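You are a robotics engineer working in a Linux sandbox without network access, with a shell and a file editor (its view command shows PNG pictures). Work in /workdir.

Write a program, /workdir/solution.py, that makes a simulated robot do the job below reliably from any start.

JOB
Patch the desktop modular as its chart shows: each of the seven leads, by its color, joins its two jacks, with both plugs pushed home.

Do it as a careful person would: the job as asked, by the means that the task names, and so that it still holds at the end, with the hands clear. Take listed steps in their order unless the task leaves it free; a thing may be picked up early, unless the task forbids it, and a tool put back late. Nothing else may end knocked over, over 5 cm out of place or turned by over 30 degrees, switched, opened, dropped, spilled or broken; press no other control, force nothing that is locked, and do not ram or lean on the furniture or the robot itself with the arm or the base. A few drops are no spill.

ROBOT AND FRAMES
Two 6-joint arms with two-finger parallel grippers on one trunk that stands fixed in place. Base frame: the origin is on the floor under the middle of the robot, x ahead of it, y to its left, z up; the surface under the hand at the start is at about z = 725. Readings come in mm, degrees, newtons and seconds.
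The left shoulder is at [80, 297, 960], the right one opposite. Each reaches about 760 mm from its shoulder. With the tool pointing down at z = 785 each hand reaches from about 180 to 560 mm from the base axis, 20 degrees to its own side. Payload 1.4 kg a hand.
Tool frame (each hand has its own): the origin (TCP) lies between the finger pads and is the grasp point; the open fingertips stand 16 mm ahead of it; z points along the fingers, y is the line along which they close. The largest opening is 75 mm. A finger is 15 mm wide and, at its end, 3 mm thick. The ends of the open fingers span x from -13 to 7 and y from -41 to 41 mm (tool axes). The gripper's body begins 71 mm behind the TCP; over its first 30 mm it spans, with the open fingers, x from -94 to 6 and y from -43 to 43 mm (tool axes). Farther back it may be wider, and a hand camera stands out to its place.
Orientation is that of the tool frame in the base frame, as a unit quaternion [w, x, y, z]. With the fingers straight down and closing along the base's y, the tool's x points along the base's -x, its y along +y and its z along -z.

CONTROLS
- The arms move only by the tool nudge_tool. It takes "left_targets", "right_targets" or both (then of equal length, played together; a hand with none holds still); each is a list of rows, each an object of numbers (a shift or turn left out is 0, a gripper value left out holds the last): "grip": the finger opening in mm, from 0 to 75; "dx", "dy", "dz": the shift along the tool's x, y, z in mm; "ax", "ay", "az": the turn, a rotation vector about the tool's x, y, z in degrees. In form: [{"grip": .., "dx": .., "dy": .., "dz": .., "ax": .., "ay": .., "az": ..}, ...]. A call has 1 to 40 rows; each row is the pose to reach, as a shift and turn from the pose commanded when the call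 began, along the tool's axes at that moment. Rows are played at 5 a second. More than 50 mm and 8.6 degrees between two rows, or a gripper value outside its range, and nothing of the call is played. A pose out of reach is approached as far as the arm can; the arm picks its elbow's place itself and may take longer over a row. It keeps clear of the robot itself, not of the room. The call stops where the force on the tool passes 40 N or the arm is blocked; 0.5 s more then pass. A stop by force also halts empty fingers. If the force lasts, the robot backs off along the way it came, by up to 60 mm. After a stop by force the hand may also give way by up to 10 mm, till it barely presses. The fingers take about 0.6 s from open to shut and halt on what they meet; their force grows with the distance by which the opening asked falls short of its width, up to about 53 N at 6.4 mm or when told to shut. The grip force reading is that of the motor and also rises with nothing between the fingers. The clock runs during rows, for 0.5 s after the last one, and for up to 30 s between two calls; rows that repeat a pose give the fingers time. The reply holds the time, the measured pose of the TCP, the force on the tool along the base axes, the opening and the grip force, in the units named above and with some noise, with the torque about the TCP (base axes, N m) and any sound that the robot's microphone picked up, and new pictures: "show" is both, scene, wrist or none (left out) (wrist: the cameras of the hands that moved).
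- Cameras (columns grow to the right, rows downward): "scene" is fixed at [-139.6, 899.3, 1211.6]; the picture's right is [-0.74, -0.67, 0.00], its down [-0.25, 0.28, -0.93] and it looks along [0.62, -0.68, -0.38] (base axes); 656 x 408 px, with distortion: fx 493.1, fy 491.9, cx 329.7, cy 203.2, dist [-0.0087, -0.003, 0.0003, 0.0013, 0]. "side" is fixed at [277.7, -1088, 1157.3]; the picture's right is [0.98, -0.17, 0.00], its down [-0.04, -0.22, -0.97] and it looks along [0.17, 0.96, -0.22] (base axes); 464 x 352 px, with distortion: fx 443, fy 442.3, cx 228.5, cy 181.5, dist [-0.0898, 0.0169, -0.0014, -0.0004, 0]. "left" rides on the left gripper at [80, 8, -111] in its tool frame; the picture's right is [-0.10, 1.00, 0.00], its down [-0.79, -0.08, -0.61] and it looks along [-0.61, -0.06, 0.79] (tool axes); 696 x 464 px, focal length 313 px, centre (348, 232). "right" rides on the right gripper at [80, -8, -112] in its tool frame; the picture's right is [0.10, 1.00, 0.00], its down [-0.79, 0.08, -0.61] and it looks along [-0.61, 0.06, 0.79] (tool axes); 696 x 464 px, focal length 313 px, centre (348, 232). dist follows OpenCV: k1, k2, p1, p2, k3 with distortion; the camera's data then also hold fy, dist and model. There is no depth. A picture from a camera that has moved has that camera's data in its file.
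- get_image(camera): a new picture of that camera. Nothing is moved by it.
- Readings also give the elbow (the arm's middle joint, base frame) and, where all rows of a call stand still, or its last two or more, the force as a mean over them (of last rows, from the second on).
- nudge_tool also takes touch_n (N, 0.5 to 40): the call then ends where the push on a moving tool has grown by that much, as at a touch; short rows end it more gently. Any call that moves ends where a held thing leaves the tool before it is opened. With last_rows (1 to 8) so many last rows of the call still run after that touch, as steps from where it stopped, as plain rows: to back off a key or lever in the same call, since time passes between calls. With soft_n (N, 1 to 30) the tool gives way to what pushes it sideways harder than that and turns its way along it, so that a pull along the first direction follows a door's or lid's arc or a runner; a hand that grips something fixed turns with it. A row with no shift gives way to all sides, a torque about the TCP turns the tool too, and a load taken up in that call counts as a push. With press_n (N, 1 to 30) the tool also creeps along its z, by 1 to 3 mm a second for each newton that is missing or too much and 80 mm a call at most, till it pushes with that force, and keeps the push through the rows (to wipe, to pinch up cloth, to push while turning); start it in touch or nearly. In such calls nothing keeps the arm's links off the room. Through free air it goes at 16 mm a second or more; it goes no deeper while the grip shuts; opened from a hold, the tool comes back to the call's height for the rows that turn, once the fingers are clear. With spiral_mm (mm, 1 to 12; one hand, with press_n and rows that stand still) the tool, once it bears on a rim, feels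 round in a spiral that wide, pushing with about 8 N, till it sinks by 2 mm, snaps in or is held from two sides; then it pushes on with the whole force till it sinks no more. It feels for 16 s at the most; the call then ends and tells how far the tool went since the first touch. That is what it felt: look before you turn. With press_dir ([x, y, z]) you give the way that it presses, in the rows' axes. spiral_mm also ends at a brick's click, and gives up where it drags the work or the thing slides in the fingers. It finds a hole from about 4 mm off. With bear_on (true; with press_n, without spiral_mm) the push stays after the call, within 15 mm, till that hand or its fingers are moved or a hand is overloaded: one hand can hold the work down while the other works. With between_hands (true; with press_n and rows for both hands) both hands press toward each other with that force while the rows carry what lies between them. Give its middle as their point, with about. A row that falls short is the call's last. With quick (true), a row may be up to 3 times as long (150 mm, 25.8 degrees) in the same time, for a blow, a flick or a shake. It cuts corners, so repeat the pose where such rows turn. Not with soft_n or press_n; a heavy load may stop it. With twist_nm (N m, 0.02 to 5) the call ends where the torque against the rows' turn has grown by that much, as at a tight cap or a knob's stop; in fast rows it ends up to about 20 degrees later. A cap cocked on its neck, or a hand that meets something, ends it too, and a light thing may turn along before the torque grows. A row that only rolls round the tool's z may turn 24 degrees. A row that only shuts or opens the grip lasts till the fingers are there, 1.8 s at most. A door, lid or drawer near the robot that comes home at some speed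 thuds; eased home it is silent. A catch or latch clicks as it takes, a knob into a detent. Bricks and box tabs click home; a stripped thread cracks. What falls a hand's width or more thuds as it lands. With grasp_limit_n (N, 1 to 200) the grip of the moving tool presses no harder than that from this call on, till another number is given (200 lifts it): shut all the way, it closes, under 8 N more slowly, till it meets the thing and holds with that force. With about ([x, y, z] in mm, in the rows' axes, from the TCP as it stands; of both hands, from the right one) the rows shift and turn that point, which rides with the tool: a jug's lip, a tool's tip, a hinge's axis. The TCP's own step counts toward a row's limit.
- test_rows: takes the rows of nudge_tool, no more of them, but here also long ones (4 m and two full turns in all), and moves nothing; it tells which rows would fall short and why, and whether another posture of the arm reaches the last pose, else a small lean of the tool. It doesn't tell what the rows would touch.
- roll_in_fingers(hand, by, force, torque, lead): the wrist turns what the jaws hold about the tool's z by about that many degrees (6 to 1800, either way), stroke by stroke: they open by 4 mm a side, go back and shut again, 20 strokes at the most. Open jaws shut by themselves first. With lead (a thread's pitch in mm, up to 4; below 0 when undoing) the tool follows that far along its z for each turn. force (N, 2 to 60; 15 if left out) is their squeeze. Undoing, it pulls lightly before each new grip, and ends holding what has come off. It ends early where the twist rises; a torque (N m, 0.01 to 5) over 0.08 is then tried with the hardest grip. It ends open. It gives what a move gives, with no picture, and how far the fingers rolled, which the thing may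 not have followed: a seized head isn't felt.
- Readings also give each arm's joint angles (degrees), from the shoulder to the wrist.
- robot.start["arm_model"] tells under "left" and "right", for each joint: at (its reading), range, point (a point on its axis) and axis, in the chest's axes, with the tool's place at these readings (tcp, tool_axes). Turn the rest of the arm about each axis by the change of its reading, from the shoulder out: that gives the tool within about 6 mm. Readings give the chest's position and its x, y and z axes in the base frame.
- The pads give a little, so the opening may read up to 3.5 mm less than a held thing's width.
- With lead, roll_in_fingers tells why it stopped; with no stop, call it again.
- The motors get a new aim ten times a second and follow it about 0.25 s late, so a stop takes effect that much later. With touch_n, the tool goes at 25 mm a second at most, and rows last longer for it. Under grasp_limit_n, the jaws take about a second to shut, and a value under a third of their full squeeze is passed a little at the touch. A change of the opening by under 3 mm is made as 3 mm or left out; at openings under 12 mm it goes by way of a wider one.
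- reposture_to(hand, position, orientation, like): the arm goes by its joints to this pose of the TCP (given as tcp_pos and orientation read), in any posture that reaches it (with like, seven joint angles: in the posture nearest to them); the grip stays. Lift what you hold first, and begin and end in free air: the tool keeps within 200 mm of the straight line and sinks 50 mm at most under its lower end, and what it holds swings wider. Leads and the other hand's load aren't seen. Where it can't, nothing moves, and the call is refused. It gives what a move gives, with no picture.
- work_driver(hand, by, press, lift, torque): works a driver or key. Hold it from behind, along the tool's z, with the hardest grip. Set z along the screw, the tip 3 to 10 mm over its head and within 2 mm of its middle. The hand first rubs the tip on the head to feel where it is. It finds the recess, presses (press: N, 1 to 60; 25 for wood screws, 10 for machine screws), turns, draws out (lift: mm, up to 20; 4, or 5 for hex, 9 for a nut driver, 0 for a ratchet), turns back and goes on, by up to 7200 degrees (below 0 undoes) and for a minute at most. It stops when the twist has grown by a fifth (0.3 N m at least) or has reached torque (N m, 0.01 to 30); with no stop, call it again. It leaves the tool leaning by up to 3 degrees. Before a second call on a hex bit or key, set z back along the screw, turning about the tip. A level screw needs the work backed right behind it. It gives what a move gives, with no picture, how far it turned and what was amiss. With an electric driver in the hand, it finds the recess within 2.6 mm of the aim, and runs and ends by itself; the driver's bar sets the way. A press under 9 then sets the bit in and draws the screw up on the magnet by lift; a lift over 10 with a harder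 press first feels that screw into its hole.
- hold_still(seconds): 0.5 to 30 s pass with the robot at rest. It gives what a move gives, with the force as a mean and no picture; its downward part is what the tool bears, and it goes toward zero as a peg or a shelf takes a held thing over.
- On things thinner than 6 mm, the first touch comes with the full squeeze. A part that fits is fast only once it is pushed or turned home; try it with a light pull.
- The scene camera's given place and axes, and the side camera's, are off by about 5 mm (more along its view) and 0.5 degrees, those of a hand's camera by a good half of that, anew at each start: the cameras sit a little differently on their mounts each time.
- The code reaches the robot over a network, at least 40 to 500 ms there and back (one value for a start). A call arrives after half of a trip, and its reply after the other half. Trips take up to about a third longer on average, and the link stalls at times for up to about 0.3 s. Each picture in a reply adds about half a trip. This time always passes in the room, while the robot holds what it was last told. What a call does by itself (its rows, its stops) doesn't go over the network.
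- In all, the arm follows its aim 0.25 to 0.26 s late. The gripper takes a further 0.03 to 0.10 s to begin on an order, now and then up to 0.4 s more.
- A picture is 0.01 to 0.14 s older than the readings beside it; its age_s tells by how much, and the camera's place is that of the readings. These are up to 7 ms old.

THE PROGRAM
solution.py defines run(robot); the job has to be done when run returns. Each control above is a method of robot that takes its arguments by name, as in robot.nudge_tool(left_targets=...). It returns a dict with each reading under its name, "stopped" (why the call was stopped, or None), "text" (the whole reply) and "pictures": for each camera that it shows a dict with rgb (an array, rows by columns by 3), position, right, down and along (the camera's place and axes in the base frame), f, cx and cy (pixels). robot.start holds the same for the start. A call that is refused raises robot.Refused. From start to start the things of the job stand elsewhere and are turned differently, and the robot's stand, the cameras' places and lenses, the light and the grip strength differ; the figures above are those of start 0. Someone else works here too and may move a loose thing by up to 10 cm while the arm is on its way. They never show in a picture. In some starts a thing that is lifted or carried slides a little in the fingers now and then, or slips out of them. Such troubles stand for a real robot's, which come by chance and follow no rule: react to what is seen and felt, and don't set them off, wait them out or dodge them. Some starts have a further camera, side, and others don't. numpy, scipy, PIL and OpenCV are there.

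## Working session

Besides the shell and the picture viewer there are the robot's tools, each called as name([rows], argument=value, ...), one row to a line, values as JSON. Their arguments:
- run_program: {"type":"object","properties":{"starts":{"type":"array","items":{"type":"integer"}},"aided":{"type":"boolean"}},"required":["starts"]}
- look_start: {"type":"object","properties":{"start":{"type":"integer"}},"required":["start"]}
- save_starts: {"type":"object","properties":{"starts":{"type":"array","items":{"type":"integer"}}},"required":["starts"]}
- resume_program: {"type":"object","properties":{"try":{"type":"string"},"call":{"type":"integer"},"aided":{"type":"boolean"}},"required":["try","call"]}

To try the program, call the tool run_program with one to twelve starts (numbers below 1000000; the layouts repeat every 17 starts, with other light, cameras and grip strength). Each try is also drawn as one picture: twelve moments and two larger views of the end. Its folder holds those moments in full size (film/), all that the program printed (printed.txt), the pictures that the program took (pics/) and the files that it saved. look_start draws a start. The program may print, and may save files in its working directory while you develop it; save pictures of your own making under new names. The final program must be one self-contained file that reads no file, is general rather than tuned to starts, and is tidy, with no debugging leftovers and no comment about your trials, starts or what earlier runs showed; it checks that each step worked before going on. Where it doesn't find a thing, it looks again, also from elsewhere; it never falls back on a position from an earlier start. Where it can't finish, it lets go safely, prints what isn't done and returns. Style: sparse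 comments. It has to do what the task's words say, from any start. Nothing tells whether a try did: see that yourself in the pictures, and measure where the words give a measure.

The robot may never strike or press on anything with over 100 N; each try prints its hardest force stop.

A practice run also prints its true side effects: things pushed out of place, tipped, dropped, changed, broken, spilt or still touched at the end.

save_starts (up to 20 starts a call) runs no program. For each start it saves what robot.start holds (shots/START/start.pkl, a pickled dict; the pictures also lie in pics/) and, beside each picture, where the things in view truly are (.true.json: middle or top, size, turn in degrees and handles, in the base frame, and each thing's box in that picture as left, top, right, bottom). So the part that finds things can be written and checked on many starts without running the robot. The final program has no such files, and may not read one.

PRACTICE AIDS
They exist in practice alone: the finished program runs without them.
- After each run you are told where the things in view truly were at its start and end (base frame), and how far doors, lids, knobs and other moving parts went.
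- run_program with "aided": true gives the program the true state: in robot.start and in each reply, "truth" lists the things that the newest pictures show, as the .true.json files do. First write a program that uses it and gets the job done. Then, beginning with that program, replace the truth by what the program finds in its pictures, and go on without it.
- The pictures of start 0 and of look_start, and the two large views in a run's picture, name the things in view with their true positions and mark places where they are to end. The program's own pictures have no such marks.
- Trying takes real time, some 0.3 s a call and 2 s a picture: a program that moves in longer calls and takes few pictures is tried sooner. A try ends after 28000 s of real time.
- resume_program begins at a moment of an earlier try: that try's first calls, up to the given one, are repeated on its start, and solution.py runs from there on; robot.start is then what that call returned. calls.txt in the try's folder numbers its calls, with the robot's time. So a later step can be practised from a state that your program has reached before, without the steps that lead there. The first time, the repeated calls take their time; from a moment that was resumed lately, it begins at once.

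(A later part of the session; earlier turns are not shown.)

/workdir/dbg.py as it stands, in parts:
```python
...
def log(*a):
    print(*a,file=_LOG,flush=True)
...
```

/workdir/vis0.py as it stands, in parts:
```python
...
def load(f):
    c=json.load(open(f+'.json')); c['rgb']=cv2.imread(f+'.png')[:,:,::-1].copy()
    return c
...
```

```bash
cd /workdir && ls shots | head -30; f=$(ls shots/*/pics/*scene*.true.json | head -1); python3 -c "
import json,sys
d=json.load(open('$f'))
print(type(d))
for t in (d if isinstance(d,list) else d.get('things',d)): print(str(t)[:150])
"; grep -n "as trouble" -A2 src/*.py; cat tr.sh; head -c 1500 dbg.py
```

```text
0
1
10
11
12
13
14
15
16
2
3
4
5
6
7
8
9
<class 'dict'>
{'name': 'red synth lead', 'centre': [333.0, 568.0, 740.0], 'corners': [[423.0, 546.0, 744.0], [424.0, 583.0, 744.0], [267.0, 592.0, 739.0], [258.0, 5
{'name': 'red synth plug', 'centre': [457.0, 582.0, 744.0], 'size': [14.0, 14.0, 70.0], 'yaw': -92.0, 'tilt': 90, 'foot_top_z': [737.0, 751.0], 'box':
{'name': 'red synth plug', 'centre': [456.0, 545.0, 744.0], 'size': [14.0, 14.0, 70.0], 'yaw': -92.0, 'tilt': 90, 'foot_top_z': [737.0, 751.0], 'box':
{'name': 'orange synth lead', 'centre': [326.0, 346.0, 740.0], 'corners': [[416.0, 325.0, 744.0], [417.0, 361.0, 744.0], [253.0, 365.0, 739.0], [251.0
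{'name': 'orange synth plug', 'centre': [450.0, 360.0, 744.0], 'size': [14.0, 14.0, 70.0], 'yaw': -92.0, 'tilt': 90, 'foot_top_z': [737.0, 751.0], 'bo
{'name': 'orange synth plug', 'centre': [449.0, 324.0, 744.0], 'size': [14.0, 14.0, 70.0], 'yaw': -92.0, 'tilt': 90, 'foot_top_z': [737.0, 751.0], 'bo
{'name': 'yellow synth lead', 'centre': [338.0, -194.0, 740.0], 'corners': [[429.0, -213.0, 744.0], [429.0, -176.0, 744.0], [268.0, -173.0, 739.0], [2
{'name': 'yellow synth plug', 'centre': [462.0, -176.0, 744.0], 'size': [14.0, 14.0, 70.0], 'yaw': -90.0, 'tilt': 90, 'foot_top_z': [737.0, 751.0], 'b
{'name': 'yellow synth plug', 'centre': [462.0, -213.0, 744.0], 'size': [14.0, 14.0, 70.0], 'yaw': -90.0, 'tilt': 90, 'foot_top_z': [737.0, 751.0], 'b
{'name': 'green synth lead', 'centre': [328.0, 420.0, 740.0], 'corners': [[418.0, 398.0, 744.0], [419.0, 435.0, 744.0], [254.0, 440.0, 739.0], [256.0,
{'name': 'green synth plug', 'centre': [452.0, 434.0, 744.0], 'size': [14.0, 14.0, 70.0], 'yaw': -92.0, 'tilt': 90, 'foot_top_z': [737.0, 751.0], 'box
{'name': 'green synth plug', 'centre': [451.0, 397.0, 744.0], 'size': [14.0, 14.0, 70.0], 'yaw': -92.0, 'tilt': 90, 'foot_top_z': [737.0, 751.0], 'box
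{'name': 'blue synth lead', 'centre': [330.0, 493.0, 740.0], 'corners': [[255.0, 477.0, 739.0], [420.0, 472.0, 744.0], [422.0, 509.0, 744.0], [257.0, 
{'name': 'blue synth plug', 'centre': [455.0, 508.0, 744.0], 'size': [14.0, 14.0, 70.0], 'yaw': -92.0, 'tilt': 90, 'foot_top_z': [737.0, 751.0], 'box'
{'name': 'blue synth plug', 'centre': [453.0, 471.0, 744.0], 'size': [14.0, 14.0, 70.0], 'yaw': -92.0, 'tilt': 90, 'foot_top_z': [737.0, 751.0], 'box'
{'name': 'purple synth lead', 'centre': [338.0, -46.0, 740.0], 'corners': [[429.0, -65.0, 744.0], [429.0, -28.0, 744.0], [268.0, -25.0, 739.0], [260.0
src/40_patch.py:480:        except Trouble as trouble:
src/40_patch.py-481-            print(trouble)
src/40_patch.py-482-        self.let_go(arm)
--
src/40_patch.py:538:            except (Trouble, self.robot.Refused) as trouble:
src/40_patch.py-539-                log('TROUBLE', trouble)  #D
src/40_patch.py-540-                self.setbacks[colour] += 1
--
src/40_patch.py:549:        except (Trouble, self.robot.Refused) as trouble:
src/40_patch.py-550-            print(trouble)
src/40_patch.py-551-        if not self.chart:
--
src/50_run.py:5:    except (Trouble, robot.Refused) as trouble:
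src/50_run.py-6-        print(trouble)
src/50_run.py-7-    finally:
#!/bin/bash
# troubles of a run, compact
for d in runs/$1*; do echo "== $d"; grep "^PATCH\|^TROUBLE\|^FORCED\|^LOST\|^ relay\|^  closed\|^  down\|force on the tool\|leant" $d/log.txt | python3 -c "
import sys,re
B=[]
for l in sys.stdin:
    l=l.strip()
    if l.startswith('PATCH'):
        m=re.match(r'PATCH (\d+) (\w+) (\d+) (\w)\w+ \[(.*?)\] (\S+)',l); B.append(['%s %s j%s %s (%s) %s:'%(*m.groups()[:4],','.join(str(round(float(x))) for x in m[5].split()),m[6])])
    elif not B: continue
    elif l.startswith('relay'): p=l.split(); B[-1].append('relay(%s t%.0f b%s e%.0f)'%(p[1][0],float(p[2]),p[3],float(p[5])))
    elif l.startswith('closed'): B[-1].append('w'+l.split()[1])
    elif l.startswith('down'): B[-1].append('d%.0f'%-float(l.split(']')[0].split()[-1]))
    elif l.startswith('FORCED'): B[-1].append('F'+l.split()[1])
    elif l.startswith('TROUBLE'): B[-1].append('!'+l[12:60].replace('plug','').replace('has come out of its jack','out'))
    elif l.startswith('LOST'): B[-1].append(l)
    else: B[-1].append('LEANT' if 'leant' in l else 'STOP')
for b in B:
    if len(b)>3: print(' '.join(b)[:300])
"; done
import pickle,time,traceback
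np.set_printoptions(precision=2,suppress=True,linewidth=220)
_LOG=open('log.txt','a')
def log(*a):
    print(*a,file=_LOG,flush=True)
VIEWS=[]
_look=Arm.look
def look(self):
    v=_look(self); v.n=len(VIEWS)
    VIEWS.append(dict(rgb=np.round(v.rgb/self.gains).astype(np.uint8),gains=self.gains,side=self.side,q=v.q,read=(v.read.R,v.read.t),pose=(v.pose.R,v.pose.t),tool=(self.pose.R,self.pose.t),width=self.width,f=v.f))
    pickle.dump(VIEWS[-1],open('view%03d.pkl'%v.n,'wb')); VIEWS[-1]=None
    return v
Arm.look=look
import os
START=int(os.getcwd().split('start')[-1].split('_')[0]) if 'start' in os.getcwd() else -1
_note=Arm.note
def note(self,reply):
    _note(self,reply)
    extra=[l for l in reply.get('text','').split('\n') if l and ('out of reach' in l or not l.startswith(('left','right','chest','clock','stops so','truth')))]
    if extra and reply.get('clock',0)>0: log('   !!',reply.get('clock'),self.side,self.reading.t,self.force,extra)
Arm.note=note
def Q(q): return ' '.join(f'{k[0]}{x:.1f}' for k,x in q.items())
_play=Arm.play
_J=open('joints.txt','a')
def play(self,aims,grip=None,**k):
    import sys
    q0,a0=self.q,(self.q*np.nan if self.aim is None else self.aim)
    r=_play(self,aims,grip,**k)
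    print(sys._getframe(1).f_code.co_name,self.side,len(VIEWS),*np.round(np.r_[q0,a0,aims[-1],self.q]/DEG,3),file=_J,flush=True)
    return r
Arm.play=play
```

```bash
cd /workdir && ls runs/032_start51000/pics | grep png | tr '\n' ' '; echo; for s in 51000 68001 85002 170003 340004 510005 680006 850007 34008 17009 255010 425011; do echo $s $(ls runs/032_start$s/pics | grep -c png) $(grep -c reposture runs/032_start$s/calls.txt); done; grep -v "nudge_tool$\|get_image$" runs/032_start170003/calls.txt | head -20
```

```text
000_left.png 000_right.png 000_scene.png 000_side.png 006_left.png 009_left.png 011_left.png 014_left.png 016_left.png 019_left.png 021_left.png 024_left.png 026_left.png 030_left.png 033_left.png 037_right.png 039_right.png 042_right.png 044_right.png 047_right.png 050_right.png 053_right.png 057_left.png 060_left.png 075_left.png 082_left.png 095_left.png 099_left.png 1010_left.png 1012_left.png 1014_left.png 1016_left.png 1018_left.png 123_left.png 126_left.png 128_left.png 140_left.png 147_left.png 163_left.png 167_left.png 189_left.png 191_left.png 193_left.png 206_left.png 213_left.png 226_left.png 230_left.png 247_left.png 250_left.png 252_left.png 266_left.png 272_left.png 287_left.png 291_left.png 313_left.png 315_left.png 317_left.png 332_left.png 338_left.png 349_left.png 353_left.png 372_left.png 374_left.png 376_left.png 391_left.png 397_left.png 411_left.png 415_left.png 431_left.png 433_left.png 435_left.png 449_left.png 455_left.png 468_left.png 473_left.png 490_left.png 493_left.png 495_left.png 508_left.png 514_left.png 525_left.png 529_left.png 555_left.png 558_right.png 561_left.png 576_left.png 582_left.png 599_left.png 603_left.png 626_left.png 629_right.png 632_left.png 644_left.png 651_left.png 664_left.png 668_left.png 693_left.png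 696_right.png 702_left.png 705_right.png 709_left.png 721_left.png 727_left.png 747_left.png 751_left.png 770_left.png 773_right.png 775_right.png 790_right.png 796_right.png 806_right.png 810_right.png 832_right.png 834_right.png 836_right.png 838_right.png 840_right.png 867_right.png 871_left.png 890_left.png 902_left.png 908_left.png 923_left.png 927_left.png 947_left.png 950_right.png 953_left.png 967_left.png 973_left.png 986_left.png 990_left.png 
51000 131 2
68001 123 2
85002 126 2
170003 123 2
340004 123 2
510005 128 2
680006 123 2
850007 128 2
34008 125 2
17009 128 2
255010 124 2
425011 128 2
1 1.1 s reposture_to
3 5.1 s reposture_to
```

```bash
cd /workdir && cat > strip.py <<'E'
import sys,glob,os
from PIL import Image, ImageDraw
d=sys.argv[1]; rng=[tuple(map(int,a.split('-'))) for a in sys.argv[2:]]
fs=sorted(glob.glob(d+'/pics/*.png'),key=lambda f:int(os.path.basename(f).split('_')[0]))
fs=[f for f in fs if any(a<=int(os.path.basename(f).split('_')[0])<=b for a,b in rng)]
n=4; W=Image.new('RGB',(348*n,232*((len(fs)+n-1)//n)))
for i,f in enumerate(fs):
    W.paste(Image.open(f).rotate(180).resize((348,232),Image.LANCZOS),((i%n)*348,(i//n)*232))
    ImageDraw.Draw(W).text(((i%n)*348+3,(i//n)*232+3),os.path.basename(f),fill=(255,255,0))
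W.save('m.png')
E
python3 strip.py runs/032_start51000 696-721 832-902
for s in 85002 510005 850007 34008 17009 255010 425011 170003; do echo "$s: $(ls runs/032_start$s/pics | grep png | sort -n | sed 's/_left.png/l/;s/_right.png/r/' | tail -n +23 | tr '\n' ' ')"; done
```

```text
85002: 059r 063l 066l 080l 087l 102l 107l 125l 128l 130l 146l 153l 164l 169l 195l 197l 199l 214l 221l 234l 238l 256l 258l 260l 273l 280l 290l 295l 310l 312l 314l 328l 334l 347l 351l 374l 376l 378l 392l 399l 409l 413l 427l 429l 431l 445l 451l 464l 468l 482l 484l 486l 499l 505l 517l 521l 540l 542l 544l 559l 565l 578l 582l 605l 608r 610r 632r 638r 648r 653r 671r 673r 676l 691l 697l 707l 711l 729l 732r 734r 746r 752r 766r 779r 783r 804r 806r 809l 823l 829l 843l 847l 862l 865r 868l 883l 889l 899l 903l 921l 923l 925l 927l 929l 
510005: 057l 059l 075l 082l 095l 100l 115l 118l 120l 134l 140l 153l 157l 178l 180l 183l 196l 202l 215l 219l 238l 240l 242l 256l 263l 275l 279l 293l 295l 297l 312l 318l 331l 335l 353l 355l 358l 372l 378l 389l 393l 414l 417l 419l 432l 438l 449l 453l 474l 476l 478l 491l 497l 510l 515l 536l 539r 541r 554r 560r 573r 577r 592r 594r 596r 615r 621r 639r 643r 660r 662r 664r 676r 682r 697r 701r 718r 720r 722r 737r 743r 757r 761r 775r 777r 779r 781r 783r 809r 812l 826l 832l 842l 847l 861l 864r 867l 881l 888l 900l 904l 918l 920l 922l 924l 926l 
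850007: 057l 059l 074l 081l 095l 100l 120l 123l 125l 140l 146l 162l 167l 185l 188l 190l 203l 209l 224l 228l 246l 249l 251l 266l 272l 285l 289l 305l 308l 310l 322l 329l 339l 344l 365l 367l 369l 383l 389l 401l 405l 417l 420l 422l 434l 440l 451l 455l 471l 473l 475l 489l 495l 507l 511l 528l 531r 533r 546r 552r 562r 567r 586r 588r 590r 604r 610r 621r 625r 645r 647r 649r 663r 669r 680r 684r 700r 702r 704r 716r 722r 734r 739r 759r 761r 763r 765r 767r 793r 796l 811l 817l 830l 834l 849l 853r 856l 870l 876l 888l 892l 905l 907l 909l 911l 913l 
34008: 057l 074l 081l 094l 099l 117l 119l 121l 136l 143l 160l 165l 181l 183l 185l 200l 206l 223l 227l 247l 249l 251l 266l 272l 289l 293l 310l 312l 314l 328l 334l 353l 357l 374l 376l 378l 392l 398l 420l 424l 437l 439l 441l 456l 462l 480l 484l 500l 502l 504l 517l 524l 543l 548l 562l 564l 566l 579l 585l 600l 605l 621l 623l 625l 638l 644l 654l 658l 679l 681l 683l 685l 698l 704l 722l 726l 742l 744l 746l 758l 764l 778l 793l 797l 815l 819r 822l 836l 842l 854l 858l 877l 880r 883l 896l 902l 918l 922l 937l 939l 941l 943l 945l 
17009: 057l 059l 075l 082l 097l 101l 118l 120l 123l 136l 143l 155l 160l 185l 187l 190l 203l 209l 221l 225l 244l 246l 248l 263l 270l 281l 286l 303l 305l 308l 320l 327l 337l 341l 355l 357l 360l 372l 378l 388l 392l 409l 411l 413l 427l 433l 445l 449l 466l 468l 470l 482l 489l 500l 504l 525l 528r 532l 546l 552l 567l 571l 585l 589r 591r 603r 609r 621r 626r 640r 642r 644r 658r 664r 678r 682r 698r 700r 702r 716r 722r 737r 741r 753r 755r 758r 760r 762r 789r 792l 805l 812l 822l 826l 846l 849r 852l 865l 871l 882l 887l 903l 905l 907l 909l 911l 
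255010: 056l 059l 075l 082l 093l 098l 119l 121l 124l 139l 146l 158l 163l 186l 189l 191l 205l 211l 223l 228l 248l 250l 252l 266l 272l 285l 289l 309l 311l 313l 326l 332l 343l 347l 368l 370l 373l 386l 392l 404l 408l 431l 433l 436l 450l 456l 470l 474l 496l 498l 500l 513l 519l 529l 533l 553l 555l 557l 570l 576l 588l 592l 612l 614l 616l 630l 636l 647l 651l 668l 670l 672l 686l 692l 706l 710l 729l 732r 734r 746r 752r 769r 773r 794r 796r 800l 814l 820l 832l 836l 861l 864r 867l 881l 887l 897l 901l 927l 929l 931l 933l 935l 
425011: 056l 058l 073l 080l 095l 100l 121l 123l 125l 140l 146l 160l 164l 179l 181l 184l 199l 205l 218l 223l 240l 242l 244l 257l 264l 278l 282l 295l 297l 299l 314l 320l 331l 335l 352l 355l 357l 369l 375l 388l 392l 407l 409l 411l 425l 431l 445l 449l 464l 466l 468l 480l 487l 498l 502l 522l 524l 526l 541l 547l 559l 563l 579l 582r 584r 599r 605r 616r 620r 635r 637r 640l 654l 661l 678l 682l 700l 703r 705r 720r 726r 739r 743r 758r 760r 762r 764r 766r 791r 795l 807l 813l 824l 828l 847l 850r 853l 865l 871l 885l 889l 905l 907l 909l 911l 913l 
170003: 059l 075l 082l 093l 098l 114l 117l 119l 135l 142l 153l 158l 175l 177l 180l 193l 199l 210l 215l 234l 237l 239l 253l 259l 272l 277l 289l 291l 293l 306l 312l 325l 329l 343l 345l 347l 360l 366l 377l 382l 398l 400l 402l 416l 423l 434l 438l 456l 458l 461l 475l 481l 495l 499l 519l 521l 523l 538l 544l 561l 566l 583l 585l 587l 602l 608l 619l 623l 646l 648l 650l 665l 671l 682l 686l 708l 710l 712l 727l 733l 744l 748l 775l 778r 781l 792l 798l 809l 813l 830l 834r 837l 851l 857l 869l 873l 890l 892l 894l 896l 898l 
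```

View /workdir/m.png

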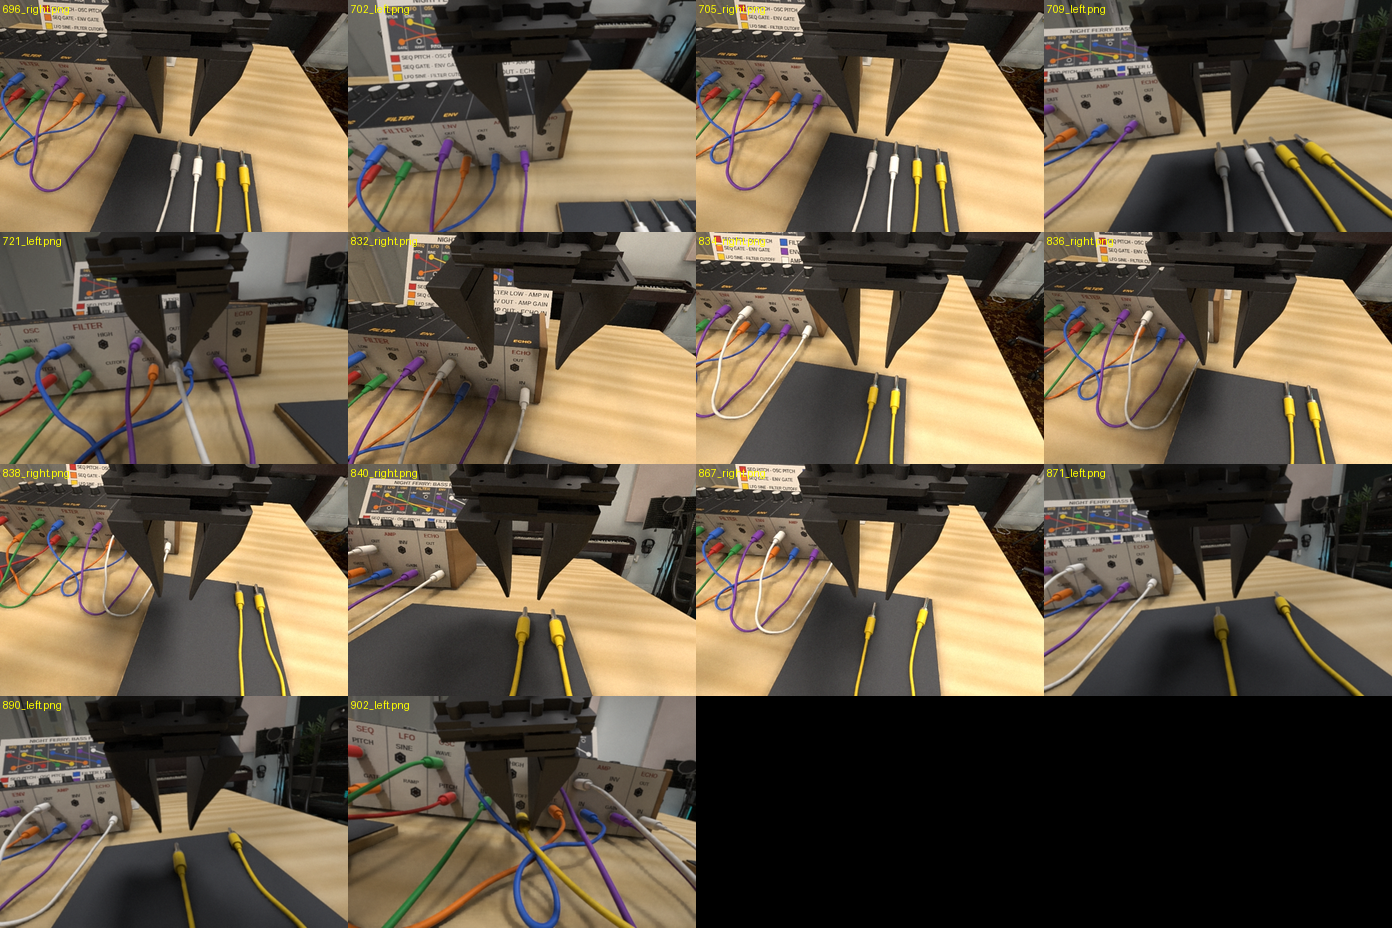

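```bash
cd /workdir && cp solution.py solution_032.py && python3 - <<'E'
p='src/40_patch.py'
s=open(p).read()
a="                log('TROUBLE', trouble)  #D\n"
assert s.count(a)==1
s=s.replace(a,a+"                print(trouble)\n")
open(p,'w').write(s)
E
./mk.sh && diff solution_032.py solution.py; python3 -c "
for s in (595012,765013,935014,8515,3416,123456,234567,345678,456789,567890,678901,999983): print(s,s%17,end='; ')"
```

```text
1577a1578
>                 print(trouble)
595012 12; 765013 13; 935014 14; 8515 15; 3416 16; 123456 2; 234567 1; 345678 0; 456789 16; 567890 5; 678901 6; 999983 9; 
```

run_program(starts=[595012,765013,935014,8515,3416,123456,234567,345678,456793,567892,678903,999985])

```text
start 595012: the program ran to its end; ended at 1402 s after 802 calls; force stops 0; side effects: none; picture: runs/033_start595012/film.png
truly, at the start (base frame, mm): red synth lead middle [285.0, 570.0, 740.0]; red synth plug middle [409.0, 588.0, 744.0], turned -90.0 degrees; red synth plug middle [409.0, 551.0, 744.0], turned -90.0 degrees; orange synth lead middle [284.0, 348.0, 740.0]; orange synth plug middle [408.0, 366.0, 744.0], turned -90.0 degrees; orange synth plug middle [408.0, 329.0, 744.0], turned -90.0 degrees; yellow synth lead middle [276.0, -205.0, 740.0]; yellow synth plug middle [399.0, -182.0, 744.0], turned -88.0 degrees; yellow synth plug middle [400.0, -219.0, 744.0], turned -88.0 degrees; green synth lead middle [285.0, 422.0, 740.0]; green synth plug middle [409.0, 440.0, 744.0], turned -90.0 degrees; green synth plug middle [408.0, 403.0, 744.0], turned -90.0 degrees; blue synth lead middle [285.0, 496.0, 740.0]; blue synth plug middle [409.0, 514.0, 744.0], turned -90.0 degrees; blue synth plug middle [409.0, 477.0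, 744.0], turned -90.0 degrees; purple synth lead middle [271.0, -57.0, 740.0]
truly, at the end (base frame, mm): red synth lead middle [370.0, 314.0, 759.0]; red synth plug middle [477.0, 257.0, 759.0], turned -89.0 degrees; red synth plug middle [474.0, 371.0, 801.0], turned -88.0 degrees; orange synth lead middle [373.0, 231.0, 741.0]; orange synth plug middle [475.0, 353.0, 759.0], turned -88.0 degrees; orange synth plug middle [482.0, 113.0, 759.0], turned -89.0 degrees; yellow synth lead middle [371.0, 236.0, 771.0]; yellow synth plug middle [480.0, 161.0, 759.0], turned -88.0 degrees; yellow synth plug middle [476.0, 323.0, 801.0], turned -88.0 degrees; green synth lead middle [358.0, 246.0, 755.0]; green synth plug middle [477.0, 275.0, 801.0], turned -88.0 degrees; green synth plug middle [479.0, 209.0, 759.0], turned -88.0 degrees; blue synth lead middle [385.0, 152.0, 753.0]; blue synth plug middle [483.0, 65.0, 759.0], turned -89.0 degrees; blue synth plug middle [478.0, 227.0, 801.0], turned -88.0 degrees; purple synth lead middle [364.0, 77.0, 756.0]

start 765013: the program ran to its end; ended at 1427 s after 901 calls; force stops 1, the hardest at 40 N; side effects: none; picture: runs/033_start765013/film.png
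truly, at the start (base frame, mm): red synth lead middle [288.0, 571.0, 740.0]; red synth plug middle [412.0, 589.0, 744.0], turned -90.0 degrees; red synth plug middle [412.0, 552.0, 744.0], turned -90.0 degrees; orange synth lead middle [288.0, 349.0, 740.0]; orange synth plug middle [412.0, 367.0, 744.0], turned -90.0 degrees; orange synth plug middle [412.0, 330.0, 744.0], turned -90.0 degrees; yellow synth lead middle [280.0, -192.0, 740.0]; yellow synth plug middle [404.0, -170.0, 744.0], turned -88.0 degrees; yellow synth plug middle [405.0, -206.0, 744.0], turned -88.0 degrees; green synth lead middle [288.0, 423.0, 740.0]; green synth plug middle [412.0, 441.0, 744.0], turned -90.0 degrees; green synth plug middle [412.0, 404.0, 744.0], turned -90.0 degrees; blue synth lead middle [288.0, 497.0, 740.0]; blue synth plug middle [412.0, 515.0, 744.0], turned -90.0 degrees; blue synth plug middle [412.0, 478.0, 744.0], turned -90.0 degrees; purple synth lead middle [275.0, -44.0, 740.0]
truly, at the end (base frame, mm): red synth lead middle [368.0, 289.0, 756.0]; red synth plug middle [479.0, 237.0, 759.0], turned -85.0 degrees; red synth plug middle [468.0, 350.0, 801.0], turned -84.0 degrees; orange synth lead middle [376.0, 204.0, 741.0]; orange synth plug middle [470.0, 332.0, 759.0], turned -84.0 degrees; orange synth plug middle [492.0, 94.0, 759.0], turned -85.0 degrees; yellow synth lead middle [375.0, 211.0, 769.0]; yellow synth plug middle [487.0, 141.0, 759.0], turned -85.0 degrees; yellow synth plug middle [472.0, 303.0, 801.0], turned -85.0 degrees; green synth lead middle [360.0, 219.0, 755.0]; green synth plug middle [477.0, 255.0, 801.0], turned -85.0 degrees; green synth plug middle [483.0, 189.0, 759.0], turned -85.0 degrees; blue synth lead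 middle [394.0, 126.0, 753.0]; blue synth plug middle [496.0, 46.0, 759.0], turned -85.0 degrees; blue synth plug middle [481.0, 207.0, 801.0], turned -84.0 degrees; purple synth lead middle [377.0, 50.0, 755.0]

start 935014: the program ran to its end; ended at 1193 s after 799 calls; force stops 0; side effects: none; picture: runs/033_start935014/film.png
truly, at the start (base frame, mm): red synth lead middle [285.0, 570.0, 740.0]; red synth plug middle [410.0, 581.0, 744.0], turned -94.0 degrees; red synth plug middle [407.0, 544.0, 744.0], turned -94.0 degrees; orange synth lead middle [271.0, 348.0, 740.0]; orange synth plug middle [396.0, 359.0, 744.0], turned -94.0 degrees; orange synth plug middle [393.0, 322.0, 744.0], turned -94.0 degrees; yellow synth lead middle [283.0, -183.0, 740.0]; yellow synth plug middle [407.0, -167.0, 744.0], turned -91.0 degrees; yellow synth plug middle [406.0, -204.0, 744.0], turned -91.0 degrees; green synth lead middle [275.0, 422.0, 740.0]; green synth plug middle [400.0, 433.0, 744.0], turned -94.0 degrees; green synth plug middle [398.0, 396.0, 744.0], turned -94.0 degrees; blue synth lead middle [280.0, 496.0, 740.0]; blue synth plug middle [405.0, 507.0, 744.0], turned -94.0 degrees; blue synth plug middle [403.0, 470.0, 744.0], turned -94.0 degrees; purple synth lead middle [286.0, -35.0, 740.0]
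truly, at the end (base frame, mm): red synth lead middle [380.0, 287.0, 756.0]; red synth plug middle [486.0, 225.0, 759.0], turned -90.0 degrees; red synth plug middle [485.0, 339.0, 801.0], turned -90.0 degrees; orange synth lead middle [401.0, 202.0, 746.0]; orange synth plug middle [485.0, 81.0, 759.0], turned -91.0 degrees; orange synth plug middle [486.0, 321.0, 759.0], turned -90.0 degrees; yellow synth lead middle [381.0, 209.0, 767.0]; yellow synth plug middle [485.0, 129.0, 759.0], turned -90.0 degrees; yellow synth plug middle [486.0, 291.0, 801.0], turned -90.0 degrees; green synth lead middle [366.0, 214.0, 755.0]; green synth plug middle [485.0, 243.0, 801.0], turned -90.0 degrees; green synth plug middle [486.0, 177.0, 759.0], turned -90.0 degrees; blue synth lead middle [391.0, 122.0, 752.0]; blue synth plug middle [485.0, 33.0, 759.0], turned -91.0 degrees; blue synth plug middle [486.0, 195.0, 801.0], turned -90.0 degrees; purple synth lead middle [366.0, 48.0, 756.0]

start 8515: the program ran to its end; ended at 1422 s after 847 calls; force stops 0; side effects: none; picture: runs/033_start8515/film.png
truly, at the start (base frame, mm): red synth lead middle [338.0, 571.0, 740.0]; red synth plug middle [462.0, 589.0, 744.0], turned -90.0 degrees; red synth plug middle [462.0, 552.0, 744.0], turned -90.0 degrees; orange synth lead middle [338.0, 349.0, 740.0]; orange synth plug middle [462.0, 367.0, 744.0], turned -90.0 degrees; orange synth plug middle [462.0, 330.0, 744.0], turned -90.0 degrees; yellow synth lead middle [338.0, -194.0, 740.0]; yellow synth plug middle [462.0, -176.0, 744.0], turned -90.0 degrees; yellow synth plug middle [462.0, -213.0, 744.0], turned -90.0 degrees; green synth lead middle [338.0, 423.0, 740.0]; green synth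 plug middle [462.0, 441.0, 744.0], turned -90.0 degrees; green synth plug middle [462.0, 404.0, 744.0], turned -90.0 degrees; blue synth lead middle [338.0, 497.0, 740.0]; blue synth plug middle [462.0, 515.0, 744.0], turned -90.0 degrees; blue synth plug middle [462.0, 478.0, 744.0], turned -90.0 degrees; purple synth lead middle [338.0, -46.0, 740.0]
truly, at the end (base frame, mm): red synth lead middle [422.0, 287.0, 756.0]; red synth plug middle [526.0, 222.0, 759.0], turned -91.0 degrees; red synth plug middle [528.0, 336.0, 801.0], turned -91.0 degrees; orange synth lead middle [441.0, 200.0, 745.0]; orange synth plug middle [524.0, 78.0, 759.0], turned -91.0 degrees; orange synth plug middle [528.0, 318.0, 759.0], turned -91.0 degrees; yellow synth lead middle [420.0, 207.0, 768.0]; yellow synth plug middle [524.0, 126.0, 759.0], turned -91.0 degrees; yellow synth plug middle [527.0, 288.0, 801.0], turned -91.0 degrees; green synth lead middle [406.0, 214.0, 755.0]; green synth plug middle [525.0, 240.0, 801.0], turned -91.0 degrees; green synth plug middle [525.0, 174.0, 759.0], turned -91.0 degrees; blue synth lead middle [430.0, 121.0, 752.0]; blue synth plug middle [522.0, 30.0, 759.0], turned -91.0 degrees; blue synth plug middle [525.0, 192.0, 801.0], turned -91.0 degrees; purple synth lead middle [405.0, 48.0, 756.0]

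start 3416: the program ran to its end; ended at 1318 s after 874 calls; force stops 0; side effects: none; picture: runs/033_start3416/film.png
truly, at the start (base frame, mm): red synth lead middle [281.0, 467.0, 740.0]; red synth plug middle [405.0, 488.0, 744.0], turned -89.0 degrees; red synth plug middle [405.0, 450.0, 744.0], turned -89.0 degrees; orange synth lead middle [285.0, 245.0, 740.0]; orange synth plug middle [408.0, 265.0, 744.0], turned -89.0 degrees; orange synth plug middle [409.0, 229.0, 744.0], turned -89.0 degrees; yellow synth lead middle [268.0, -294.0, 740.0]; yellow synth plug middle [392.0, -273.0, 744.0], turned -89.0 degrees; yellow synth plug middle [392.0, -310.0, 744.0], turned -89.0 degrees; green synth lead middle [283.0, 319.0, 740.0]; green synth plug middle [407.0, 339.0, 744.0], turned -89.0 degrees; green synth plug middle [408.0, 303.0, 744.0], turned -89.0 degrees; blue synth lead middle [282.0, 393.0, 740.0]; blue synth plug middle [406.0, 414.0, 744.0], turned -89.0 degrees; blue synth plug middle [407.0, 376.0, 744.0], turned -89.0 degrees; purple synth lead middle [266.0, -146.0, 740.0]
truly, at the end (base frame, mm): red synth lead middle [408.0, 215.0, 760.0]; red synth plug middle [509.0, 143.0, 759.0], turned -95.0 degrees; red synth plug middle [518.0, 256.0, 801.0], turned -95.0 degrees; orange synth lead middle [402.0, 127.0, 741.0]; orange synth plug middle [517.0, 238.0, 759.0], turned -95.0 degrees; orange synth plug middle [497.0, -1.0, 759.0], turned -95.0 degrees; yellow synth lead middle [401.0, 135.0, 771.0]; yellow synth plug middle [501.0, 47.0, 759.0], turned -95.0 degrees; yellow synth plug middle [514.0, 208.0, 801.0], turned -95.0 degrees; green synth lead middle [389.0, 145.0, 755.0]; green synth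 plug middle [510.0, 160.0, 801.0], turned -95.0 degrees; green synth plug middle [505.0, 95.0, 759.0], turned -95.0 degrees; blue synth lead middle [405.0, 48.0, 753.0]; blue synth plug middle [493.0, -49.0, 759.0], turned -95.0 degrees; blue synth plug middle [506.0, 113.0, 801.0], turned -95.0 degrees; purple synth lead middle [376.0, -24.0, 756.0]

start 123456: the program ran to its end; ended at 1484 s after 868 calls; force stops 0; side effects: none; picture: runs/033_start123456/film.png
truly, at the start (base frame, mm): red synth lead middle [328.0, 579.0, 740.0]; red synth plug middle [453.0, 591.0, 744.0], turned -93.0 degrees; red synth plug middle [451.0, 554.0, 744.0], turned -93.0 degrees; orange synth lead middle [317.0, 357.0, 740.0]; orange synth plug middle [442.0, 370.0, 744.0], turned -93.0 degrees; orange synth plug middle [440.0, 333.0, 744.0], turned -93.0 degrees; yellow synth lead middle [325.0, -189.0, 740.0]; yellow synth plug middle [448.0, -164.0, 744.0], turned -87.0 degrees; yellow synth plug middle [449.0, -201.0, 744.0], turned -87.0 degrees; green synth lead middle [320.0, 431.0, 740.0]; green synth plug middle [445.0, 443.0, 744.0], turned -93.0 degrees; green synth plug middle [443.0, 407.0, 744.0], turned -93.0 degrees; blue synth lead middle [324.0, 505.0, 740.0]; blue synth plug middle [449.0, 518.0, 744.0], turned -93.0 degrees; blue synth plug middle [447.0, 481.0, 744.0], turned -93.0 degrees; purple synth lead middle [318.0, -41.0, 740.0]
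truly, at the end (base frame, mm): red synth lead middle [424.0, 268.0, 755.0]; red synth plug middle [535.0, 220.0, 759.0], turned -84.0 degrees; red synth plug middle [522.0, 333.0, 801.0], turned -84.0 degrees; orange synth lead middle [453.0, 188.0, 745.0]; orange synth plug middle [550.0, 77.0, 759.0], turned -84.0 degrees; orange synth plug middle [524.0, 315.0, 759.0], turned -83.0 degrees; yellow synth lead middle [430.0, 191.0, 771.0]; yellow synth plug middle [545.0, 125.0, 759.0], turned -84.0 degrees; yellow synth plug middle [528.0, 286.0, 801.0], turned -84.0 degrees; green synth lead middle [416.0, 198.0, 755.0]; green synth plug middle [531.0, 238.0, 801.0], turned -84.0 degrees; green synth plug middle [540.0, 172.0, 759.0], turned -84.0 degrees; blue synth lead middle [451.0, 108.0, 753.0]; blue synth plug middle [555.0, 29.0, 759.0], turned -84.0 degrees; blue synth plug middle [538.0, 190.0, 801.0], turned -84.0 degrees; purple synth lead middle [436.0, 35.0, 758.0]

start 234567: the program ran to its end; ended at 1389 s after 866 calls; force stops 0; side effects: none; picture: runs/033_start234567/film.png
truly, at the start (base frame, mm): red synth lead middle [269.0, 583.0, 740.0]; red synth plug middle [393.0, 602.0, 744.0], turned -90.0 degrees; red synth plug middle [393.0, 565.0, 744.0], turned -90.0 degrees; orange synth lead middle [268.0, 361.0, 740.0]; orange synth plug middle [392.0, 380.0, 744.0], turned -90.0 degrees; orange synth plug middle [392.0, 343.0, 744.0], turned -90.0 degrees; yellow synth lead middle [288.0, -194.0, 740.0]; yellow synth plug middle [412.0, -176.0, 744.0], turned -90.0 degrees; yellow synth plug middle [412.0, -212.0, 744.0], turned -90.0 degrees; green synth lead middle [268.0, 435.0, 740.0]; green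 synth plug middle [392.0, 454.0, 744.0], turned -90.0 degrees; green synth plug middle [392.0, 417.0, 744.0], turned -90.0 degrees; blue synth lead middle [269.0, 509.0, 740.0]; blue synth plug middle [393.0, 528.0, 744.0], turned -90.0 degrees; blue synth plug middle [393.0, 491.0, 744.0], turned -90.0 degrees; purple synth lead middle [288.0, -46.0, 740.0]
truly, at the end (base frame, mm): red synth lead middle [416.0, 359.0, 761.0]; red synth plug middle [513.0, 280.0, 759.0], turned -99.0 degrees; red synth plug middle [530.0, 393.0, 801.0], turned -98.0 degrees; orange synth lead middle [405.0, 272.0, 743.0]; orange synth plug middle [527.0, 375.0, 759.0], turned -98.0 degrees; orange synth plug middle [492.0, 138.0, 759.0], turned -99.0 degrees; yellow synth lead middle [408.0, 279.0, 771.0]; yellow synth plug middle [499.0, 185.0, 759.0], turned -98.0 degrees; yellow synth plug middle [523.0, 345.0, 801.0], turned -98.0 degrees; green synth lead middle [393.0, 285.0, 755.0]; green synth plug middle [516.0, 298.0, 801.0], turned -98.0 degrees; green synth plug middle [506.0, 233.0, 759.0], turned -98.0 degrees; blue synth lead middle [403.0, 192.0, 753.0]; blue synth plug middle [484.0, 91.0, 759.0], turned -99.0 degrees; blue synth plug middle [509.0, 250.0, 801.0], turned -98.0 degrees; purple synth lead middle [370.0, 123.0, 756.0]

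start 345678: the program ran to its end; ended at 1451 s after 898 calls; force stops 0; side effects: none; picture: runs/033_start345678/film.png
truly, at the start (base frame, mm): red synth lead middle [332.0, 568.0, 740.0]; red synth plug middle [457.0, 583.0, 744.0], turned -92.0 degrees; red synth plug middle [455.0, 545.0, 744.0], turned -92.0 degrees; orange synth lead middle [326.0, 346.0, 740.0]; orange synth plug middle [450.0, 360.0, 744.0], turned -92.0 degrees; orange synth plug middle [449.0, 324.0, 744.0], turned -92.0 degrees; yellow synth lead middle [338.0, -194.0, 740.0]; yellow synth plug middle [462.0, -176.0, 744.0], turned -90.0 degrees; yellow synth plug middle [462.0, -212.0, 744.0], turned -90.0 degrees; green synth lead middle [328.0, 420.0, 740.0]; green synth plug middle [452.0, 434.0, 744.0], turned -92.0 degrees; green synth plug middle [451.0, 398.0, 744.0], turned -92.0 degrees; blue synth lead middle [330.0, 494.0, 740.0]; blue synth plug middle [454.0, 509.0, 744.0], turned -92.0 degrees; blue synth plug middle [453.0, 472.0, 744.0], turned -92.0 degrees; purple synth lead middle [338.0, -46.0, 740.0]
truly, at the end (base frame, mm): red synth lead middle [435.0, 326.0, 761.0]; red synth plug middle [547.0, 278.0, 759.0], turned -85.0 degrees; red synth plug middle [537.0, 391.0, 801.0], turned -84.0 degrees; orange synth lead middle [444.0, 244.0, 741.0]; orange synth plug middle [538.0, 373.0, 759.0], turned -84.0 degrees; orange synth plug middle [560.0, 134.0, 759.0], turned -85.0 degrees; yellow synth lead middle [442.0, 249.0, 772.0]; yellow synth plug middle [556.0, 182.0, 759.0], turned -85.0 degrees; yellow synth plug middle [541.0, 343.0, 801.0], turned -85.0 degrees; green synth lead middle [428.0, 259.0, 755.0]; green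 synth plug middle [545.0, 295.0, 801.0], turned -85.0 degrees; green synth plug middle [551.0, 230.0, 759.0], turned -85.0 degrees; blue synth lead middle [462.0, 166.0, 753.0]; blue synth plug middle [565.0, 86.0, 759.0], turned -85.0 degrees; blue synth plug middle [550.0, 247.0, 801.0], turned -84.0 degrees; purple synth lead middle [445.0, 91.0, 757.0]

start 456793: the program ran to its end; ended at 1286 s after 830 calls; force stops 1, the hardest at 40 N; side effects: none; picture: runs/033_start456793/film.png
truly, at the start (base frame, mm): red synth lead middle [270.0, 649.0, 740.0]; red synth plug middle [393.0, 673.0, 744.0], turned -87.0 degrees; red synth plug middle [395.0, 636.0, 744.0], turned -87.0 degrees; orange synth lead middle [281.0, 427.0, 740.0]; orange synth plug middle [404.0, 452.0, 744.0], turned -87.0 degrees; orange synth plug middle [406.0, 415.0, 744.0], turned -87.0 degrees; yellow synth lead middle [281.0, -85.0, 740.0]; yellow synth plug middle [405.0, -62.0, 744.0], turned -88.0 degrees; yellow synth plug middle [406.0, -99.0, 744.0], turned -88.0 degrees; green synth lead middle [277.0, 501.0, 740.0]; green synth plug middle [400.0, 525.0, 744.0], turned -87.0 degrees; green synth plug middle [402.0, 489.0, 744.0], turned -87.0 degrees; blue synth lead middle [274.0, 575.0, 740.0]; blue synth plug middle [397.0, 600.0, 744.0], turned -87.0 degrees; blue synth plug middle [398.0, 563.0, 744.0], turned -87.0 degrees; purple synth lead middle [276.0, 63.0, 740.0]
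truly, at the end (base frame, mm): red synth lead middle [379.0, 408.0, 761.0]; red synth plug middle [488.0, 353.0, 759.0], turned -88.0 degrees; red synth plug middle [484.0, 467.0, 801.0], turned -88.0 degrees; orange synth lead middle [383.0, 326.0, 741.0]; orange synth plug middle [485.0, 449.0, 759.0], turned -88.0 degrees; orange synth plug middle [491.0, 210.0, 759.0], turned -89.0 degrees; yellow synth lead middle [381.0, 332.0, 772.0]; yellow synth plug middle [490.0, 257.0, 759.0], turned -88.0 degrees; yellow synth plug middle [485.0, 419.0, 801.0], turned -88.0 degrees; green synth lead middle [368.0, 341.0, 755.0]; green synth plug middle [487.0, 371.0, 801.0], turned -88.0 degrees; green synth plug middle [488.0, 305.0, 759.0], turned -88.0 degrees; blue synth lead middle [395.0, 247.0, 753.0]; blue synth plug middle [493.0, 162.0, 759.0], turned -89.0 degrees; blue synth plug middle [488.0, 323.0, 801.0], turned -88.0 degrees; purple synth lead middle [374.0, 173.0, 755.0]

start 567892: the program ran to its end; ended at 1594 s after 859 calls; force stops 0; side effects: none; picture: runs/033_start567892/film.png
truly, at the start (base frame, mm): red synth lead middle [274.0, 465.0, 740.0]; red synth plug middle [398.0, 481.0, 744.0], turned -91.0 degrees; red synth plug middle [397.0, 444.0, 744.0], turned -91.0 degrees; orange synth lead middle [270.0, 243.0, 740.0]; orange synth plug middle [394.0, 259.0, 744.0], turned -91.0 degrees; orange synth plug middle [394.0, 223.0, 744.0], turned -91.0 degrees; yellow synth lead middle [288.0, -294.0, 740.0]; yellow synth plug middle [412.0, -276.0, 744.0], turned -90.0 degrees; yellow synth plug middle [412.0, -313.0, 744.0], turned -90.0 degrees; green synth lead middle [271.0, 317.0, 740.0]; green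 synth plug middle [396.0, 333.0, 744.0], turned -91.0 degrees; green synth plug middle [395.0, 296.0, 744.0], turned -91.0 degrees; blue synth lead middle [273.0, 391.0, 740.0]; blue synth plug middle [397.0, 408.0, 744.0], turned -91.0 degrees; blue synth plug middle [396.0, 370.0, 744.0], turned -91.0 degrees; purple synth lead middle [288.0, -146.0, 740.0]
truly, at the end (base frame, mm): red synth lead middle [377.0, 217.0, 761.0]; red synth plug middle [484.0, 157.0, 759.0], turned -90.0 degrees; red synth plug middle [484.0, 271.0, 801.0], turned -90.0 degrees; orange synth lead middle [379.0, 134.0, 741.0]; orange synth plug middle [485.0, 253.0, 759.0], turned -90.0 degrees; orange synth plug middle [484.0, 13.0, 759.0], turned -91.0 degrees; yellow synth lead middle [375.0, 137.0, 773.0]; yellow synth plug middle [484.0, 61.0, 759.0], turned -90.0 degrees; yellow synth plug middle [484.0, 223.0, 801.0], turned -90.0 degrees; green synth lead middle [364.0, 150.0, 755.0]; green synth plug middle [484.0, 175.0, 801.0], turned -90.0 degrees; green synth plug middle [484.0, 109.0, 759.0], turned -90.0 degrees; blue synth lead middle [388.0, 53.0, 753.0]; blue synth plug middle [483.0, -35.0, 759.0], turned -91.0 degrees; blue synth plug middle [483.0, 127.0, 801.0], turned -90.0 degrees; purple synth lead middle [365.0, -19.0, 756.0]

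start 678903: the program ran to its end; ended at 1198 s after 798 calls; force stops 0; side effects: none; picture: runs/033_start678903/film.png
truly, at the start (base frame, mm): red synth lead middle [337.0, 668.0, 740.0]; red synth plug middle [461.0, 680.0, 744.0], turned -93.0 degrees; red synth plug middle [459.0, 643.0, 744.0], turned -93.0 degrees; orange synth lead middle [325.0, 446.0, 740.0]; orange synth plug middle [450.0, 458.0, 744.0], turned -93.0 degrees; orange synth plug middle [448.0, 421.0, 744.0], turned -93.0 degrees; yellow synth lead middle [336.0, -81.0, 740.0]; yellow synth plug middle [459.0, -60.0, 744.0], turned -89.0 degrees; yellow synth plug middle [460.0, -97.0, 744.0], turned -89.0 degrees; green synth lead middle [329.0, 520.0, 740.0]; green synth plug middle [454.0, 532.0, 744.0], turned -93.0 degrees; green synth plug middle [452.0, 495.0, 744.0], turned -93.0 degrees; blue synth lead middle [333.0, 593.0, 740.0]; blue synth plug middle [457.0, 606.0, 744.0], turned -93.0 degrees; blue synth plug middle [455.0, 569.0, 744.0], turned -93.0 degrees; purple synth lead middle [333.0, 67.0, 740.0]
truly, at the end (base frame, mm): red synth lead middle [430.0, 385.0, 756.0]; red synth plug middle [534.0, 320.0, 759.0], turned -91.0 degrees; red synth plug middle [537.0, 434.0, 801.0], turned -91.0 degrees; orange synth lead middle [449.0, 299.0, 746.0]; orange synth plug middle [532.0, 176.0, 759.0], turned -92.0 degrees; orange synth plug middle [536.0, 416.0, 759.0], turned -91.0 degrees; yellow synth lead middle [427.0, 304.0, 770.0]; yellow synth plug middle [533.0, 224.0, 759.0], turned -91.0 degrees; yellow synth plug middle [535.0, 386.0, 801.0], turned -91.0 degrees; green synth lead middle [415.0, 315.0, 755.0]; green synth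 plug middle [535.0, 338.0, 801.0], turned -91.0 degrees; green synth plug middle [533.0, 272.0, 759.0], turned -91.0 degrees; blue synth lead middle [438.0, 219.0, 752.0]; blue synth plug middle [531.0, 128.0, 759.0], turned -91.0 degrees; blue synth plug middle [534.0, 290.0, 801.0], turned -91.0 degrees; purple synth lead middle [413.0, 147.0, 756.0]

start 999985: the program ran to its end; ended at 1430 s after 863 calls; force stops 0; side effects: none; picture: runs/033_start999985/film.png
truly, at the start (base frame, mm): red synth lead middle [282.0, 520.0, 740.0]; red synth plug middle [406.0, 538.0, 744.0], turned -90.0 degrees; red synth plug middle [406.0, 501.0, 744.0], turned -90.0 degrees; orange synth lead middle [281.0, 298.0, 740.0]; orange synth plug middle [405.0, 315.0, 744.0], turned -90.0 degrees; orange synth plug middle [405.0, 279.0, 744.0], turned -90.0 degrees; yellow synth lead middle [274.0, -243.0, 740.0]; yellow synth plug middle [398.0, -226.0, 744.0], turned -91.0 degrees; yellow synth plug middle [398.0, -263.0, 744.0], turned -91.0 degrees; green synth lead middle [281.0, 372.0, 740.0]; green synth plug middle [405.0, 389.0, 744.0], turned -90.0 degrees; green synth plug middle [405.0, 353.0, 744.0], turned -90.0 degrees; blue synth lead middle [282.0, 446.0, 740.0]; blue synth plug middle [406.0, 464.0, 744.0], turned -90.0 degrees; blue synth plug middle [406.0, 427.0, 744.0], turned -90.0 degrees; purple synth lead middle [276.0, -95.0, 740.0]
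truly, at the end (base frame, mm): red synth lead middle [393.0, 274.0, 761.0]; red synth plug middle [504.0, 223.0, 759.0], turned -86.0 degrees; red synth plug middle [496.0, 336.0, 801.0], turned -86.0 degrees; orange synth lead middle [401.0, 191.0, 741.0]; orange synth plug middle [498.0, 318.0, 759.0], turned -86.0 degrees; orange synth plug middle [515.0, 79.0, 759.0], turned -86.0 degrees; yellow synth lead middle [399.0, 197.0, 772.0]; yellow synth plug middle [511.0, 127.0, 759.0], turned -86.0 degrees; yellow synth plug middle [500.0, 289.0, 801.0], turned -86.0 degrees; green synth lead middle [386.0, 206.0, 755.0]; green synth plug middle [503.0, 241.0, 801.0], turned -86.0 degrees; green synth plug middle [508.0, 175.0, 759.0], turned -86.0 degrees; blue synth lead middle [417.0, 113.0, 753.0]; blue synth plug middle [518.0, 31.0, 759.0], turned -86.0 degrees; blue synth plug middle [507.0, 193.0, 801.0], turned -86.0 degrees; purple synth lead middle [399.0, 38.0, 756.0]
```

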